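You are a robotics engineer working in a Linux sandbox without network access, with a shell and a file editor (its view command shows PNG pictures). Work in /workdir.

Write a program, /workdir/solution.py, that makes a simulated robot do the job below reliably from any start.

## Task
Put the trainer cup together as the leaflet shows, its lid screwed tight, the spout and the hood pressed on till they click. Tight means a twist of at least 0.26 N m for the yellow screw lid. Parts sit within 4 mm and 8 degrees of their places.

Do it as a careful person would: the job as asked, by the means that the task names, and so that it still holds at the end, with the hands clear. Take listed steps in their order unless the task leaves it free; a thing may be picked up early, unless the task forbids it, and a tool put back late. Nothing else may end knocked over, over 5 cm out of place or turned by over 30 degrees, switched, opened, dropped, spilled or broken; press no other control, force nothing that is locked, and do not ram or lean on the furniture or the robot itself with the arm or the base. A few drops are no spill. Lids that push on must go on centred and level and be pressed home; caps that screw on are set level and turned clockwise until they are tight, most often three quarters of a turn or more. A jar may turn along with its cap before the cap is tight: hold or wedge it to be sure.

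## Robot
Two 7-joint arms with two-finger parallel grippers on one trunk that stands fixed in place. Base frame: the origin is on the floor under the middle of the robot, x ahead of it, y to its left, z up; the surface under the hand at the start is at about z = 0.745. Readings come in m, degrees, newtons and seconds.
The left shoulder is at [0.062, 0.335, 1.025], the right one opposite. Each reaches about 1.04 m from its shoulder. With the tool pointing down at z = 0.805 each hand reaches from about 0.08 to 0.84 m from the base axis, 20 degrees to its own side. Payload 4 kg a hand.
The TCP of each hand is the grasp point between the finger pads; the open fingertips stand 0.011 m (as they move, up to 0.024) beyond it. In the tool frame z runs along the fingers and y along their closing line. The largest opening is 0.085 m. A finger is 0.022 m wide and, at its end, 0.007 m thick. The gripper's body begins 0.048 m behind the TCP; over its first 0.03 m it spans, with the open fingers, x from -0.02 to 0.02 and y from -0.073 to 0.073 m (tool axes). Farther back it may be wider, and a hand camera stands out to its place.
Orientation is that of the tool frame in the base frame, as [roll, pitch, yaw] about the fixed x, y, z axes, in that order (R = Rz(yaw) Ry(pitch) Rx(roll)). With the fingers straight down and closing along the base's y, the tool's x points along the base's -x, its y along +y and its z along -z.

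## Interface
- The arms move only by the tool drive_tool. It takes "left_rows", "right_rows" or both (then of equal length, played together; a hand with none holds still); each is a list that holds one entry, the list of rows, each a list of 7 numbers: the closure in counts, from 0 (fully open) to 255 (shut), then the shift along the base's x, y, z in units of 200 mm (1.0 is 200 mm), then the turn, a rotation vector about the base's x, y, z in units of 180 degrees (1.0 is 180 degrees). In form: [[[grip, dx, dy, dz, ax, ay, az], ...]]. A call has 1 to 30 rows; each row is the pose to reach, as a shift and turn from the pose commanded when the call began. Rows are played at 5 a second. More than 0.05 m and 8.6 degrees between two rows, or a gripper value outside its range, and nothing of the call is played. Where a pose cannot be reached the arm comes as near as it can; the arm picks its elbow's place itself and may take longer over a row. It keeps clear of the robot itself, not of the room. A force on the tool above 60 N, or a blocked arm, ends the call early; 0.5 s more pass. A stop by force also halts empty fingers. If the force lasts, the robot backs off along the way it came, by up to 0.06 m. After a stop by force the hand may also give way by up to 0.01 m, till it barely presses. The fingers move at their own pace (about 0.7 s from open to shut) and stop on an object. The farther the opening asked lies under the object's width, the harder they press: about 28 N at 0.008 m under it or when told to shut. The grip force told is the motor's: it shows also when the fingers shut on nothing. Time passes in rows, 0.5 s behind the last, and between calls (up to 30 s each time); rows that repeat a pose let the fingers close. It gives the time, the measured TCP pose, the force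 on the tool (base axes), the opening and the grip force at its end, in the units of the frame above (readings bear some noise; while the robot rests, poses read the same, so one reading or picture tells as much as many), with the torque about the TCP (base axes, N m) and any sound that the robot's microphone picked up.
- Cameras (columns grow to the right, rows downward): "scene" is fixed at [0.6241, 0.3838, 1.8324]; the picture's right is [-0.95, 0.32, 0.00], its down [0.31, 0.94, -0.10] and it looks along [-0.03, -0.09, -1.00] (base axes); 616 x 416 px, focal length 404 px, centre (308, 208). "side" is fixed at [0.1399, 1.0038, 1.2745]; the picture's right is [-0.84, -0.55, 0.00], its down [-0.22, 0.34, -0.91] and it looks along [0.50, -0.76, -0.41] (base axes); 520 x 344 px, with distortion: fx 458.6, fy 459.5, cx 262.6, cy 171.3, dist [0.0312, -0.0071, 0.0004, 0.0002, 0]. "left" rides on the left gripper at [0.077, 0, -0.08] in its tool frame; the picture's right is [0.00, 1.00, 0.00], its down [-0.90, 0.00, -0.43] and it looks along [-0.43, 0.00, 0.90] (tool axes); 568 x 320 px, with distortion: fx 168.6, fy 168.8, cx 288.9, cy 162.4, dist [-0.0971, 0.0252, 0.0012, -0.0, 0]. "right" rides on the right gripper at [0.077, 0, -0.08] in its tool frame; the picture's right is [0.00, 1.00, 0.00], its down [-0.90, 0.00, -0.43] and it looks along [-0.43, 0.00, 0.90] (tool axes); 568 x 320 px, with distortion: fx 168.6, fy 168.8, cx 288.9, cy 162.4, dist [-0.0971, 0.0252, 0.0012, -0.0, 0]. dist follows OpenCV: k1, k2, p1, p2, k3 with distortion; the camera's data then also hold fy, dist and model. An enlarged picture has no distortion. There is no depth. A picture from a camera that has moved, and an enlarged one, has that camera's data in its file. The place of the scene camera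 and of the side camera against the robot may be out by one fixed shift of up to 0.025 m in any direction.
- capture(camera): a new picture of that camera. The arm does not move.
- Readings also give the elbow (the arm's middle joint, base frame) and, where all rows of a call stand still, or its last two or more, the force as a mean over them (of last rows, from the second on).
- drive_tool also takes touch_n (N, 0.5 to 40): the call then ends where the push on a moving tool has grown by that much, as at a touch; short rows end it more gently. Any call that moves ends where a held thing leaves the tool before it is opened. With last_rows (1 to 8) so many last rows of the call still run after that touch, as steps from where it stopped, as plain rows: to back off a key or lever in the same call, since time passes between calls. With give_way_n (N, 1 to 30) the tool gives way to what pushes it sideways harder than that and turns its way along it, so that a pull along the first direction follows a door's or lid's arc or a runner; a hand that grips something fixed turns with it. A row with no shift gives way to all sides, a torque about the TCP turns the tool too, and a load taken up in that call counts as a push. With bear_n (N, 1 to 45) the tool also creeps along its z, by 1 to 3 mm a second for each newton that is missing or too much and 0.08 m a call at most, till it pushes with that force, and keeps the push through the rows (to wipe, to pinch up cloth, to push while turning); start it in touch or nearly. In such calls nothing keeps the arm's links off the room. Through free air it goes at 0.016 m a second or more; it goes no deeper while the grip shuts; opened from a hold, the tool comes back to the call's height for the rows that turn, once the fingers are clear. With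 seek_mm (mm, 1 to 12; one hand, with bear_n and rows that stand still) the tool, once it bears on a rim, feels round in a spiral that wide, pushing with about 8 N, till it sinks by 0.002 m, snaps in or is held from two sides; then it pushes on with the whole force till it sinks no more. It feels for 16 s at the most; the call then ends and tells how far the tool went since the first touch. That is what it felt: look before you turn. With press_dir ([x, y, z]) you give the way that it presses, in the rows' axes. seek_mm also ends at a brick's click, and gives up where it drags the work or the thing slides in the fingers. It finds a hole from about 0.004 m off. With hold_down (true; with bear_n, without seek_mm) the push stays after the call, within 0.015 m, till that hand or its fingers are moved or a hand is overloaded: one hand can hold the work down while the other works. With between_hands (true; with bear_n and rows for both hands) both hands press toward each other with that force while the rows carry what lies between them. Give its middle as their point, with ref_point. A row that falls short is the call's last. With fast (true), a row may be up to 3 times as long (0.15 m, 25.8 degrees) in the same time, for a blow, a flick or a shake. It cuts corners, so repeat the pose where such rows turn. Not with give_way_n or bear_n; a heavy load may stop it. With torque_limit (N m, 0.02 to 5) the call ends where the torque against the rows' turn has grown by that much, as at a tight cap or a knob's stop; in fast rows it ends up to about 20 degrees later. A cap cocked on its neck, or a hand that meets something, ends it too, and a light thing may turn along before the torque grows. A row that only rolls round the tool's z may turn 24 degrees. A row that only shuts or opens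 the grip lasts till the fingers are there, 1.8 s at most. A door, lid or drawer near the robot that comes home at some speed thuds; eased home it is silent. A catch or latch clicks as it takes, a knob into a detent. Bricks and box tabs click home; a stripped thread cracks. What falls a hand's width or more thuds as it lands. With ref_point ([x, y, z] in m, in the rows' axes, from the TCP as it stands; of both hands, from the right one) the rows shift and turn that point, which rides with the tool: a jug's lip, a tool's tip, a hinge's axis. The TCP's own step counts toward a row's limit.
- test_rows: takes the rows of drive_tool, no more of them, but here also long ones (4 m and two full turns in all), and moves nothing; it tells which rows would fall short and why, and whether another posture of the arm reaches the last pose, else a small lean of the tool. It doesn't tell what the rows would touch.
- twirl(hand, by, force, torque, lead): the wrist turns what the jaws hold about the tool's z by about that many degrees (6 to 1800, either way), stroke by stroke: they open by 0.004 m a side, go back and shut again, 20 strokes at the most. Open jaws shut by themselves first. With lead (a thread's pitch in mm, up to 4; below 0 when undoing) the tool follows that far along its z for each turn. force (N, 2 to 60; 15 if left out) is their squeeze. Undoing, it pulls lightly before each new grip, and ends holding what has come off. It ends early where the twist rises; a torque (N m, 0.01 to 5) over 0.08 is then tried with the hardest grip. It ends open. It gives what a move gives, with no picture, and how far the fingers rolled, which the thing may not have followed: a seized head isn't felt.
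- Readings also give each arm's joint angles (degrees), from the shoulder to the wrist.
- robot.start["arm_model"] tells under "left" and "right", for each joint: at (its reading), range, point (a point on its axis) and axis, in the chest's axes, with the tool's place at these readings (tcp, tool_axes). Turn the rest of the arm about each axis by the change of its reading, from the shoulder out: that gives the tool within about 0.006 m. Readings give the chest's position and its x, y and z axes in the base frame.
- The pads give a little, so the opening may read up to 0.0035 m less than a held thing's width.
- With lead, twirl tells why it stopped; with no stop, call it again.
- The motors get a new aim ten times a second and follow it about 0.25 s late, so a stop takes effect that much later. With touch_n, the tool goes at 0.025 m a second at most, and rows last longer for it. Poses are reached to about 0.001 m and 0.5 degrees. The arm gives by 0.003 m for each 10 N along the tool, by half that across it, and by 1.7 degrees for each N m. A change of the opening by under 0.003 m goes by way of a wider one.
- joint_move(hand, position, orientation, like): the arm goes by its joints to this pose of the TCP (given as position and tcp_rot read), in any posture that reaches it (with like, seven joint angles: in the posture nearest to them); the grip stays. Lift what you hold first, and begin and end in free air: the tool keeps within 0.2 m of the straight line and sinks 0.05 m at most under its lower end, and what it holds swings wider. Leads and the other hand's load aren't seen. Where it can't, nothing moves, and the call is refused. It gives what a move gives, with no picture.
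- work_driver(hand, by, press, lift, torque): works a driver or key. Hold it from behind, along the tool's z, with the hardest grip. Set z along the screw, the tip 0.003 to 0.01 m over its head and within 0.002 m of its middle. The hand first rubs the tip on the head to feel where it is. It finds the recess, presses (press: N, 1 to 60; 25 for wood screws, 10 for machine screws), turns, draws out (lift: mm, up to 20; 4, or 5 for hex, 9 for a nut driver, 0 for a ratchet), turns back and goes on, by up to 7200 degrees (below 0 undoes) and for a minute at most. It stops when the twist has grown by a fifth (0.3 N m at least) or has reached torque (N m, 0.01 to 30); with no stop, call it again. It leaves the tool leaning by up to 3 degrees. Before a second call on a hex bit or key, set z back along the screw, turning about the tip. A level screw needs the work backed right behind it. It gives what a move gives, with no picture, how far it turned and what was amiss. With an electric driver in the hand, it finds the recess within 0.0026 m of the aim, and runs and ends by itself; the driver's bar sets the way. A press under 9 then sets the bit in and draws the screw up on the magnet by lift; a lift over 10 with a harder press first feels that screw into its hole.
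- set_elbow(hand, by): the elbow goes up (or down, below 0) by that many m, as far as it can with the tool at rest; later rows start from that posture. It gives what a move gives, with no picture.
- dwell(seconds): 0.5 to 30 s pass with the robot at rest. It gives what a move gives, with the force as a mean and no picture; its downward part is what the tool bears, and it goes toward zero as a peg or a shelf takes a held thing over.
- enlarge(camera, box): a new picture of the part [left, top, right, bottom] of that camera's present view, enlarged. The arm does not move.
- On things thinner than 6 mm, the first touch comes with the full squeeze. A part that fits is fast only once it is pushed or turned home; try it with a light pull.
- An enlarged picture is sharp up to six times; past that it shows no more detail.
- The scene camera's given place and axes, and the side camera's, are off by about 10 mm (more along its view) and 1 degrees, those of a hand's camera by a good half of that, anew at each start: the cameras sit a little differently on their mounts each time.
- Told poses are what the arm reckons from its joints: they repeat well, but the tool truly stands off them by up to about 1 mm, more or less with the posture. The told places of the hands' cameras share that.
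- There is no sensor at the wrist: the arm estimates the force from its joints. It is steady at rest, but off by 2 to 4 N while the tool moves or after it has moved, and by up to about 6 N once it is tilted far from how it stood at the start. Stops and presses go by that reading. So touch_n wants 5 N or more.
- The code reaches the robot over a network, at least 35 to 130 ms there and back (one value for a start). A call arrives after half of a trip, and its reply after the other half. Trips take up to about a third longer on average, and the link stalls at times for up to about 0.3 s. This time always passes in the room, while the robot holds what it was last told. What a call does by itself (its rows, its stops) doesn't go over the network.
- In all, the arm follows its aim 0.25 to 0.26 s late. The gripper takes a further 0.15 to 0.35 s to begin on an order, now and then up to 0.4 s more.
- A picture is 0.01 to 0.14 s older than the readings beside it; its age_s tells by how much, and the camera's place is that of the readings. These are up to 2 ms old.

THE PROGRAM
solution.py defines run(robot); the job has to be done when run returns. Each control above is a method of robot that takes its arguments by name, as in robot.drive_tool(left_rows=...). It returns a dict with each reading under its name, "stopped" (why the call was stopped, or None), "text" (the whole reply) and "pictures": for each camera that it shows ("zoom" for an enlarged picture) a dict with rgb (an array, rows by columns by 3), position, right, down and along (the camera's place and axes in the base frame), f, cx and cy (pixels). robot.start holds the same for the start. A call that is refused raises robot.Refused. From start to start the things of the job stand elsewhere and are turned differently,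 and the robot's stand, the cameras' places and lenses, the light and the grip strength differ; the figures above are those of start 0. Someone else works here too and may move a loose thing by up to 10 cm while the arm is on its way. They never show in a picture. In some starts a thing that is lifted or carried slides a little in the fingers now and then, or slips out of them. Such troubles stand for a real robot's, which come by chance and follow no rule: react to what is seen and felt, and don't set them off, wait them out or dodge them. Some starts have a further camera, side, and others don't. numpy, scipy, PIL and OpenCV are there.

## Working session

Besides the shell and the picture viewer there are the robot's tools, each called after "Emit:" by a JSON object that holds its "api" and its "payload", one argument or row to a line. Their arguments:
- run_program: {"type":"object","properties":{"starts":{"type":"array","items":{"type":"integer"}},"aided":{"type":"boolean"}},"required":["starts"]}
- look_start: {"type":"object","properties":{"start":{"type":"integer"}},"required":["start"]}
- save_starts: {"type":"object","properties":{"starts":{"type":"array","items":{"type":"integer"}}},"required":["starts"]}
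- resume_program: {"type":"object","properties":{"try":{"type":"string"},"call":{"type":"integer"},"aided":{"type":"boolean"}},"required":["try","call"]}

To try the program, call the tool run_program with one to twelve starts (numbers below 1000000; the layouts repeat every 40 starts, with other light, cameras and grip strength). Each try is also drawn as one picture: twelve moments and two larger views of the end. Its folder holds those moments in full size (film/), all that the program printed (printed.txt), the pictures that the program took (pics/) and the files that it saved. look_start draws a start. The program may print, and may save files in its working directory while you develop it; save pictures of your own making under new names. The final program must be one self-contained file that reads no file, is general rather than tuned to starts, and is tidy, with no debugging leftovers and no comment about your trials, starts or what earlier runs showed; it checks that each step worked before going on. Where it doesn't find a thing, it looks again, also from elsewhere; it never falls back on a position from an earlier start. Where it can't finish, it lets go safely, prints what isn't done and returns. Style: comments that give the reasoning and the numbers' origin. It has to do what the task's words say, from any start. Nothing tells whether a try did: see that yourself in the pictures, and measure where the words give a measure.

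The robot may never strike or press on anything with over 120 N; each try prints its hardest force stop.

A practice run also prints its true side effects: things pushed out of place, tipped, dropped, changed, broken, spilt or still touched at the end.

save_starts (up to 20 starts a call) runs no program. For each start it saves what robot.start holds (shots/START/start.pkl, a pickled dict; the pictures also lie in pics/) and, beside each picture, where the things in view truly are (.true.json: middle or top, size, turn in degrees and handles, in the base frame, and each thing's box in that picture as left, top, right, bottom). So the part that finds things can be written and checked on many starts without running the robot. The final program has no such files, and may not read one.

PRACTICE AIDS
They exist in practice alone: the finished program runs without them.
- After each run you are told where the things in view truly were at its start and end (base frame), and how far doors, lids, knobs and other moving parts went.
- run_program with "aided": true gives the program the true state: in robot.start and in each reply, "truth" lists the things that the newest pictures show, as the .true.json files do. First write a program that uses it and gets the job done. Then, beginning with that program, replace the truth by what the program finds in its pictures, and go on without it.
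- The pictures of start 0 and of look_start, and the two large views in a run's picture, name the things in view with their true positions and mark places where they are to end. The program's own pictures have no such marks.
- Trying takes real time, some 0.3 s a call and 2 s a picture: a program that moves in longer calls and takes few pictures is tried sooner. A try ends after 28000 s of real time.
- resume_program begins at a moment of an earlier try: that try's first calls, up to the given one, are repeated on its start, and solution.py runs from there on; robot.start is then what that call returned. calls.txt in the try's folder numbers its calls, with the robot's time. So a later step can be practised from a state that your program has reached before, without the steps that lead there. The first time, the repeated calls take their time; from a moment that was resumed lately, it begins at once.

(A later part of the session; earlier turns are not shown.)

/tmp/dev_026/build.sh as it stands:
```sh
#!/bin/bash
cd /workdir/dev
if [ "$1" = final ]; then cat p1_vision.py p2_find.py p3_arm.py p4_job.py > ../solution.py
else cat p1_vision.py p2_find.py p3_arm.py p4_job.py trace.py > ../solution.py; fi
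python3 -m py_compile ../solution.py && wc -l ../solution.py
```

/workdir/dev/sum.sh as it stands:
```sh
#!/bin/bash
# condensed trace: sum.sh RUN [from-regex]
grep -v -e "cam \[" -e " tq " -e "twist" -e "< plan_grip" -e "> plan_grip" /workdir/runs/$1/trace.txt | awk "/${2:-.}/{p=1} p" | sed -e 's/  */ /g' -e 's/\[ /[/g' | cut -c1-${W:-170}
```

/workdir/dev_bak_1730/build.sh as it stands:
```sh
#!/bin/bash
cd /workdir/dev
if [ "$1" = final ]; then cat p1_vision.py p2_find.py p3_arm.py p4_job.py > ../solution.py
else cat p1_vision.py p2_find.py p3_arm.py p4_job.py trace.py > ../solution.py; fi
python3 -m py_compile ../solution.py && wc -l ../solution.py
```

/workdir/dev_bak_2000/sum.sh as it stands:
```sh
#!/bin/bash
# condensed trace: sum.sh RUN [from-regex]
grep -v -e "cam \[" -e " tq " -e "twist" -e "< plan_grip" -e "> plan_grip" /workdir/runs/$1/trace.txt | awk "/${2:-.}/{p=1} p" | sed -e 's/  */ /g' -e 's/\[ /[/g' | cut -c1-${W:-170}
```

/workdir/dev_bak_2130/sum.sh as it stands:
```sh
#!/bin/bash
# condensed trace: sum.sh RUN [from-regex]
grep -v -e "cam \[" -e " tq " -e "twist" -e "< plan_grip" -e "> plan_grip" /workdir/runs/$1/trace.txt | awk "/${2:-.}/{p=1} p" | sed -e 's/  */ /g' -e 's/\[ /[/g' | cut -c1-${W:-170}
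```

```bash
cd /workdir; for r in 129 130 131 133 135; do echo == $r; W=170 dev/sum.sh 041_start$r | grep -B5 -A2 -m2 "REFUSED" | cut -c1-170 | head -16; done
```

```text
== 129
 100.6 #52 > choose_spot cup
 100.6 #52 < choose_spot [432. 360. 825.] b-120 t45
 100.6 #52 > swoop [432. 360. 849.] b-120 t45 [432. 360. 825.] b-120 t45
 104.0 #53 . drive l 3 [374.7 252.4 806.1] o58.0 g30 F [-0.7 0.6 -4.3] q [110 -60 125 141 17 5 86] 
 105.8 #54 . drive l 6 [375. 251.7 1040. ] o58.0 g30 F [0.8 -0.4 -2.5] q [81 -37 76 125 -6 46 76] 
 105.8 #54 REFUSED joint_move it found no way there; nothing moved
 109.6 #55 . drive l 15 [432.1 359.4 1040. ] o58.0 g30 F [-0.9 -2.1 -2.1] q [151 -13 113 120 59 76 55] 
 109.6 #55 REFUSED joint_move it found no way there; nothing moved
 109.6 #55 ! swoop Refused('it found no way there; nothing moved')
 109.6 #55 ! set_down Refused('it found no way there; nothing moved')
== 130
 322.8 #180 > choose_spot fruit basket
 322.8 #180 < choose_spot [382. 381. 781.] b-100 t75
 322.8 #180 > swoop [382. 381. 805.] b-100 t75 [382. 381. 781.] b-100 t75
 326.0 #181 . drive l 3 [320.6 288. 802.1] o38.6 g25 F [-0.1 1.4 -0.2] q [-17 28 -2 140 -52 26 -91] 
 327.9 #182 . drive l 6 [320.8 287.7 1040.2] o38.6 g25 F [-0.1 -0.2 0.1] q [-6 -4 9 116 -21 73 -134] 
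 327.9 #182 REFUSED joint_move it found no way there; nothing moved
 332.7 #183 . drive l 20 [371.3 329.1 981.6] o38.6 g25 F [-1.1 0.9 -0.6] q [19 -9 -10 142 56 36 -86] 
 340.2 #184 . drive l 18 [382.4 381.5 1039.2] o38.6 g25 F [-2.2 1.4 0.8] q [-74 98 -117 90 24 95 63] 
--
 571.7 #299 > choose_spot straw
 571.7 #299 < choose_spot [412. 414. 830.] b-100 t75
 571.7 #299 > swoop [412. 414. 854.] b-100 t75 [412. 414. 830.] b-100 t75
 575.0 #300 . drive l 3 [385.8 346.5 794.3] o10.5 g26 F [0.3 1.4 0.4] q [-136 -36 -137 134 -19 11 148] 
 576.8 #301 . drive l 6 [386. 346.8 1039.8] o10.5 g26 F [0.5 -0.3 0.8] q [-86 -12 -87 110 8 62 133] 
 576.8 #301 REFUSED joint_move it found no way there; nothing moved
 579.7 #302 . drive l 15 [402.8 388.1 1019.8] o10.5 g26 F [-0.3 1.5 -0.4] q [-176 -42 -117 84 -37 116 175] ['left hand out of reach, approached as far as the arm can: row
== 131
 238.9 #125 > choose_spot handle ring
 238.9 #125 < choose_spot [339. 407. 778.] b-120 t60
 238.9 #125 > swoop [339. 407. 802.] b-120 t60 [339. 407. 778.] b-120 t60
 241.9 #126 . drive l 3 [392.7 345.9 801.7] o8.1 g45 F [0.4 0.5 -0.7] q [-10 28 -2 127 -13 25 -77] 
 243.8 #127 . drive l 6 [391.5 346.2 1039.4] o8.1 g45 F [0.5 0.1 -2. ] q [-6 4 3 104 -7 72 -86] 
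 243.8 #127 REFUSED joint_move it found no way there; nothing moved
 248.9 #128 . drive l 21 [356.3 388.1 989.2] o8.1 g45 F [-0.4 0.6 -2.8] q [64 -41 82 128 4 46 72] 
 251.5 #129 . drive l 10 [339.9 408. 1039.6] o8.1 g45 F [-1.7 2.3 -3.1] q [104 -69 90 87 10 106 99] 
 251.5 #129 REFUSED joint_move it found no way there; nothing moved
 251.5 #129 ! swoop Refused('it found no way there; nothing moved')
 251.5 #129 ! set_down Refused('it found no way there; nothing moved')
== 133
 232.7 #131 > choose_spot handle ring
 232.7 #131 < choose_spot [327. 390. 777.] b-100 t60
 232.7 #131 > swoop [327. 390. 801.] b-100 t60 [327. 390. 777.] b-100 t60
 235.6 #132 . drive l 3 [379.6 355.4 802. ] o8.3 g19 F [1.3 -0.7 0.8] q [-12 27 -2 130 -14 23 -78] 
 237.3 #133 . drive l 6 [379.1 355.5 1040.7] o8.3 g20 F [1.3 2.2 -1.2] q [-7 2 4 106 -7 72 -88] 
 237.3 #133 REFUSED joint_move it found no way there; nothing moved
 242.2 #134 . drive l 21 [340.6 381.3 1007. ] o8.3 g20 F [0.4 1.4 0.7] q [58 -50 70 131 13 46 54] 
 244.3 #135 . drive l 8 [327.3 391. 1039.7] o8.3 g20 F [1.1 1. 0.6] q [91 -74 78 101 13 90 81] 
 244.3 #135 REFUSED joint_move it found no way there; nothing moved
 244.3 #135 ! swoop Refused('it found no way there; nothing moved')
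 244.3 #135 ! set_down Refused('it found no way there; nothing moved')
== 135
 575.8 #320 > choose_spot fruit basket
 575.8 #320 < choose_spot [382. 381. 781.] b-100 t75
 575.8 #320 > swoop [382. 381. 805.] b-100 t75 [382. 381. 781.] b-100 t75
 579.1 #321 . drive l 3 [309.1 352.2 802.5] o38.7 g36 F [-0.5 0.8 0.2] q [117 -34 136 141 18 20 -145] 
 581.0 #322 . drive l 6 [309.1 351.7 1039.6] o38.7 g36 F [0.3 0.3 -0.9] q [54 -17 64 116 -3 72 -141] 
 581.0 #322 REFUSED joint_move it found no way there; nothing moved
 585.9 #323 . drive l 20 [392.5 354.8 981.3] o38.7 g36 F [-1.7 -1.3 -0.7] q [104 -32 57 144 74 65 -100] 
 590.1 #324 . drive l 16 [382.2 381.7 1039.4] o38.7 g36 F [-1.1 0.7 1.2] q [109 -107 48 93 30 100 51] 
 590.1 #324 REFUSED joint_move it found no way there; nothing moved
 590.1 #324 ! swoop Refused('it found no way there; nothing moved')
 590.1 #324 ! set_down Refused('it found no way there; nothing moved')
```

```bash
cd /workdir && wc -l dev/p*.py && cat dev/build.sh && ls
```

```text
  451 dev/p1_vision.py
  126 dev/p2_find.py
  280 dev/p3_arm.py
  819 dev/p4_job.py
 1676 total
#!/bin/bash
# build.sh | build.sh final | build.sh drop "PARTS expr" NEAR SEED
cd /workdir/dev
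if [ "$1" = final ]; then cat p1_vision.py p2_find.py p3_arm.py p4_job.py > ../solution.py
else cat p1_vision.py p2_find.py p3_arm.py p4_job.py trace.py > ../solution.py; fi
if [ "$1" = drop ]; then sed -e "s/@PARTS@/$2/" -e "s/@NEAR@/$3/" -e "s/@SEED@/$4/" drop.py >> ../solution.py; fi
python3 -m py_compile ../solution.py && wc -l ../solution.py
__pycache__
dev
dev_bak_1730
dev_bak_2000
dev_bak_2130
pics
runs
shots
solution.py
start0
```

```bash
cd /workdir && cat dev/p3_arm.py
```

```text
# ---------------------------------------------------------------- the arms

OPEN = 0.0853                       # the opening at 0 counts; it falls evenly to nothing at 255
UPPER, FORE, WRIST = 0.421, 0.314, 0.31     # shoulder to elbow, to wrist, to TCP (arm model)
REACH = (0.26, 0.715)               # shoulder to wrist, with 2 cm to spare on both elbow limits
BENDS = np.array([100, 105, 160])   # degrees that the wrist's three joints take with ease
HIGH = 1.04                         # a TCP this high is over all things, and under the wall cabinet
TRUNK = 0.27                        # the wrist keeps this far from the robot's axis


def fingertip(opening):
    """How far the fingertips stand beyond the TCP: they swing on links 57 mm long."""
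    return 0.011 + np.sqrt(0.0567 ** 2 - (opening / 2 - 0.005) ** 2) - 0.0425


def block(spans, step):
    """Points that fill a box, given by its x, y and z spans in mm."""
    axes = [np.linspace(a, b, int(np.ceil(abs(b - a) / step)) + 1) for a, b in spans]
    return np.stack(np.meshgrid(*axes), -1).reshape(-1, 3) * MM


def finger_blocks(opening, step=99):
    """Pad, stiffener and link of each finger, in the tool frame."""
    w, e = opening / 2 / MM, fingertip(opening) / MM
    return [block((x, np.multiply(y, side), z), step) for side in (1, -1) for x, y, z in (
        ((-11, 11), (w, w + 7), (e - 38, e)), ((-8, 8), (w + 7, w + 13), (e - 45, e - 7)),
        ((-18, 18), (w, w + 31), (e - 62, e - 40)))]


# The gripper's body, its base, the camera, its housing and the wrist, each a few mm too large.
HAND = np.vstack([block(spans, 25) for spans in (
    ((-23, 23), (-78, 78), (-97, -47)), ((-60, 45), (-48, 48), (-180, -84)),
    ((45, 103), (-17, 17), (-120, -84)), ((45, 84), (-49, 49), (-175, -140)))]
    + [block(((-55, 55), (-55, 55), (-360, -200)), 55)])
PALM = block(((-22, 22), (-45, 45), (-85, -47)), 99)    # what the hand's own camera sees of its body


def hand_points(opening):
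    return np.vstack([HAND, *finger_blocks(opening, 8)])


def column(points):
    """An upright cylinder round the points: x, y, radius, top. Obstacles are kept as these."""
    centre = (points.min(0) + points.max(0)) / 2
    return [*centre[:2], np.hypot(*(points - centre)[:, :2].T).max(), points[:, 2].max()]


def gaps(points, columns):
    """For each point and column: how far the point is beside it, and how far above it."""
    x, y, radius, top = np.reshape(columns, (-1, 4)).T
    return np.hypot(points[:, :1] - x, points[:, 1:2] - y) - radius, points[:, 2:] - top


def room(points, columns, most):
    """How far the points stay from the columns, up to `most`; below 0 if they are inside one."""
    return np.maximum(*gaps(points, columns)).min(initial=most)


def bearing_of(T):
    """The bearing of tool_axes, read from the closing line, which stays about level."""
    return wrap(heading(T[:3, 1]) + 90)


def joint_angles(axes):
    """Angles about z, y and z that make up a rotation, with the first of them near zero."""
    a, b, c = Rotation.from_matrix(axes).as_euler("ZYZ", degrees=True)
    return [a, b, c] if abs(a) < 100 else [wrap(a + 180), -b, wrap(c + 180)]


class Arm(Body):
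    """One arm. `pose` is where its TCP was measured, `goal` where it was last sent."""

    def __init__(self, robot, hand):
        super().__init__()
        self.robot, self.hand, self.camera = robot, hand, Camera()
        self.readings, self.clicked, self.other = {}, False, None
        self.closure, self.width = 0, 0             # what the fingers were told, and what they shut on
        self.note(robot.start)
        self.lens = robot.start["pictures"][hand]
        self.mount = inverse(self.pose) @ camera_pose(self.lens)
        self.shoulder = np.add(robot.start["chest position"], robot.start["arm_model"][hand]["point"][1])
        self.goal, self.bearing = self.pose, 0      # `bearing` counts on beyond half a turn

    def reading(self, name):
        return self.readings[f"{self.hand}_{name}"]

    def note(self, reply):
        if f"{self.hand}_position" in reply:
            self.readings = reply
            self.pose = pose(self.reading("position"),
                             Rotation.from_euler("xyz", self.reading("tcp_rot"), degrees=True).as_matrix())

    def call(self, control, **arguments):
        reply = getattr(self.robot, control)(**arguments)
        self.note(reply)
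        self.other.note(reply)
        self.clicked |= any(line.startswith("heard") and ("snap" in line or "click" in line)
                            for line in reply["text"].splitlines())
        return reply

    def aim(self, T):
        self.goal = T
        self.bearing += wrap(bearing_of(T) - self.bearing)

    def play(self, poses, **options):
        """Plays one row for each pose. Returns why it stopped early, or None."""
        while poses:
            rows = []
            for T in poses[:30]:
                vector = turn_vector(T[:3, :3] @ self.goal[:3, :3].T)
                if np.linalg.norm(vector) > 155:        # a rotation vector flips over at 180
                    break
                rows.append([self.closure, *map(float, np.r_[(T - self.goal)[:3, 3] / 0.2, vector / 180])])
            reply = self.call("drive_tool", **{f"{self.hand}_rows": [rows]}, **options)
            if reply["stopped"]:
                self.aim(self.pose)
                return reply["stopped"]
            self.aim(poses[len(rows) - 1])
            poses = poses[len(rows):]
            if "bear_n" in options:                     # the aim has crept on: 0.3 mm for each N
                sunk = self.pose[2, 3] - 0.3 * MM * options["bear_n"] - self.goal[2, 3]
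                self.goal, poses = moved(self.goal, UP * sunk), [moved(T, UP * sunk) for T in poses]
        return None

    def drive(self, *targets, step=45 * MM, rest=0, **options):
        """Straight lines through the targets, then `rest` rows to settle."""
        poses = []
        for target in targets:
            start = poses[-1] if poses else self.goal
            shift, vector = (target - start)[:3, 3], turn_vector(target[:3, :3] @ start[:3, :3].T)
            count = int(np.ceil(max(np.linalg.norm(shift) / step, np.linalg.norm(vector) / 8.4, 0.1)))
            poses += [moved(start, shift * k / count, vector * k / count) for k in range(1, count + 1)]
        return self.play(poses + poses[-1:] * rest, **options)

    def move(self, *targets, **options):
        """A drive that nothing should stop."""
        stopped = self.drive(*targets, **options)
        if stopped:
            raise Trouble(f"the {self.hand} hand was {stopped}")
        if np.linalg.norm((self.pose - self.goal)[:3, 3]) > 0.012:
            self.aim(self.pose)
            raise Trouble(f"the {self.hand} arm fell short")

    def unwound(self, T):
        """A pose's bearing within the last joint's range, whose middle lies straight out from the shoulder."""
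        middle = heading(T[:3, 3] - self.shoulder)
        return middle + wrap(bearing_of(T) - middle)

    def swing(self, T, joints):
        """Goes by the joints, high above the table, into the posture nearest to the one given."""
        order = dict(hand=self.hand, position=T[:3, 3].tolist(), like=[float(angle) for angle in joints],
                     orientation=Rotation.from_matrix(T[:3, :3]).as_euler("xyz", degrees=True).tolist())
        try:
            reply = self.call("joint_move", **order)
        except self.robot.Refused:          # too much for one move: the tool goes ahead by itself
            self.drive(*self.route(T, [], TABLE + 0.18))
            reply = self.call("joint_move", **order)
        self.bearing = self.unwound(T)
        self.aim(self.pose)
        if reply["stopped"]:
            raise Trouble(f"the {self.hand} arm was {reply['stopped']}")

    def roll(self, angle):
        """Turns the upright hand about the vertical."""
        count = int(np.ceil(abs(angle) / 90 + 1e-6))
        self.move(*[moved(self.goal, vector=UP * angle * k / count) for k in range(1, count + 1)], rest=1)

    def set_fingers(self, opening, wait=True):
        self.closure = int(np.clip(round(255 * (1 - opening / OPEN)), 0, 255))
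        if wait:
            self.play([self.goal] * 2)

    def asked(self):
        return OPEN * (1 - self.closure / 255)

    def load(self):
        return next((part for part in PARTS if part.carrier is self), None)

    def grasp(self, width):
        self.width = width
        self.set_fingers(width - 10 * MM)           # 8 mm under the width is the full squeeze
        return self.holds()

    def holds(self):
        return abs(self.reading("opening") - self.width) < 3.5 * MM     # the pads give that much

    def shortfall(self, T):
        """The level shift that would bring a pose within the arm's reach."""
        arm = carry(T, -WRIST * UP) - self.shoulder
        level = np.hypot(*arm[:2])
        near, far = np.sqrt(np.maximum(np.square(REACH) - arm[2] ** 2, 0))
        return np.append(arm[:2] / level, 0) * (np.clip(level, near, far) - level)

    def posture(self, T, swivel=0):
        """The joint angles for a pose, with the elbow up or swung to the left by `swivel` degrees."""
        arm = carry(T, -WRIST * UP) - self.shoulder
        way, span = arm / np.linalg.norm(arm), np.clip(np.linalg.norm(arm), *REACH)
        polar, raised, elbow = np.degrees(np.arccos([way[2], (span ** 2 + UPPER ** 2 - FORE ** 2) / (2 * span * UPPER),
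                                                     (span ** 2 - UPPER ** 2 - FORE ** 2) / (2 * UPPER * FORE)]))
        upper = turn(-way * swivel) @ turn(UP * heading(arm)) @ turn([0, polar - raised + 1e-3, 0])
        wrist = (upper @ turn([0, elbow, 0])).T @ T[:3, :3] @ turn(UP * 180)
        return np.r_[np.multiply(joint_angles(upper), (-1, 1, 1)), elbow, joint_angles(wrist)]

    def strain(self, T, swivel=0):
        """By how many mm and degrees a pose lies beyond the arm's easy reach."""
        lengths = np.linalg.norm(self.shortfall(T)) + max(TRUNK - distance(carry(T, -WRIST * UP), (0, 0)), 0)
        return lengths / MM + np.maximum(np.abs(self.posture(T, swivel)[4:]) - BENDS, 0).sum()

    def reaches(self, *poses, swivel=0):
        return not any(self.strain(T, swivel) for T in poses)

    def overhead(self, T):
        """The nearest pose at the height where the arm can swing freely."""
        high = moved(T, UP * max(HIGH - T[2, 3], 0))
        return moved(high, self.shortfall(high) * 1.01)

    def swivel_for(self, T, then):
        """The elbow's place that reaches two poses from overhead with the wrist least twisted, or None."""
        swivels = [swivel for swivel in (0, 25, 50, 75, -25) if self.reaches(self.overhead(T), T, then, swivel=swivel)]
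        return min(swivels, key=lambda swivel: abs(self.posture(then, swivel)[4]) + abs(swivel) / 2, default=None)

    def route(self, target, columns, floor, bow=0):
        """Poses to the target, bowed out sideways, with the hand and its load above the floor and the columns."""
        load = self.load()
        points = np.vstack([hand_points(max(self.reading("opening"), self.asked()))]
                           + [carry(part.pose, part.points[::3]) for part in [load] if part])
        swing, shift = self.unwound(target) - self.bearing, (target - self.goal)[:3, 3]
        length = distance(shift, (0, 0))
        tip = turn_vector(turn([0, 0, -swing]) @ target[:3, :3] @ self.goal[:3, :3].T)
        step, margin, slope = (0.018, 0.012, 2) if load else (0.04, 0.02, 1)
        count = int(np.ceil(max(length / step, np.hypot(swing, np.linalg.norm(tip)) / 8, 1)))
        way, heights = [], []
        for t in np.linspace(0, 1, count + 1):
            aside = np.cross(UP, shift) * bow * np.sin(np.pi * t)
            T = moved(moved(self.goal, shift * t + aside, tip * t), vector=UP * swing * t)
            way.append(moved(T, self.shortfall(T)))
            beside, above = gaps(carry(way[-1], points), columns)
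            lowest = min(carry(T, points)[:, 2].min() - floor, above[beside < margin + 0.01].min(initial=1))
            heights.append(T[2, 3] + margin - lowest)
        heights[0], heights[-1] = max(heights[0], self.goal[2, 3]), max(heights[-1], target[2, 3])
        if not load:                                    # an empty hand rises and sinks only once
            heights = np.minimum(np.maximum.accumulate(heights), np.maximum.accumulate(heights[::-1])[::-1])
        run = np.linspace(0, length, count + 1)
        heights = (heights - slope * np.abs(run - run[:, None])).max(1)
        way = [moved(T, UP * (height - T[2, 3])) for T, height in zip(way, heights)]
        return [moved(T, self.shortfall(T)) for T in way + [target]]

    def travel(self, target, columns, floor, rest=2):
        """A load goes slowly, low, and round things rather than over them, so that a slip does little harm."""
        def risk(way):
            x, y, z = np.transpose([T[:3, 3] for T in way])
            over_edge = x.min() < min(x[0], x[-1]) - 0.01
            return np.hypot(np.diff(x), np.diff(y)) @ (z[1:] - z.min() + 0.04) + over_edge
        if self.load():
            ways = [self.route(target, columns, floor, bow) for bow in np.linspace(-0.4, 0.4, 9)]
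            self.move(*min(ways, key=risk), step=0.024, rest=rest)
        else:
            self.move(*self.route(target, columns, floor), rest=rest)

    def look(self, centre=None, radius=None):
        """A view of a ball, or of all that the camera sees. The arm must be at rest and free."""
        size = np.array(self.lens["rgb"].shape[1::-1])
        box = np.r_[0, 0, size]
        if centre is not None:
            local = carry(inverse(self.pose @ self.mount @ self.camera.pose), centre)
            local = local + np.vstack([np.eye(3)[:2], -np.eye(3)[:2]]) * radius
            flat = np.clip(local[:, :2] / np.maximum(local[:, 2:], 0.01), -1.6, 1.6)
            square = (flat ** 2).sum(1, keepdims=True)
            k1, k2 = self.lens["dist"][:2]
            uv = flat * (1 + k1 * square + k2 * square ** 2) * self.lens["f"] + (self.lens["cx"], self.lens["cy"])
            half = size * np.clip((np.ptp(uv, axis=0) / size).max(), 1 / 6, 1) / 2
            middle = np.clip((uv.min(0) + uv.max(0)) / 2, half, size - half)
            box = np.r_[middle - half, middle + half]
        picture = self.call("enlarge", camera=self.hand, box=[int(v) for v in box])["pictures"]["zoom"]
        self.pose = camera_pose(picture) @ inverse(self.mount)      # steadier than the TCP's reading
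        fingers = [carry(arm.pose, points) for arm in (self, self.other)
                   for points in finger_blocks(arm.reading("opening")) + [PALM]]
        return View(picture, self.camera, fingers)
```

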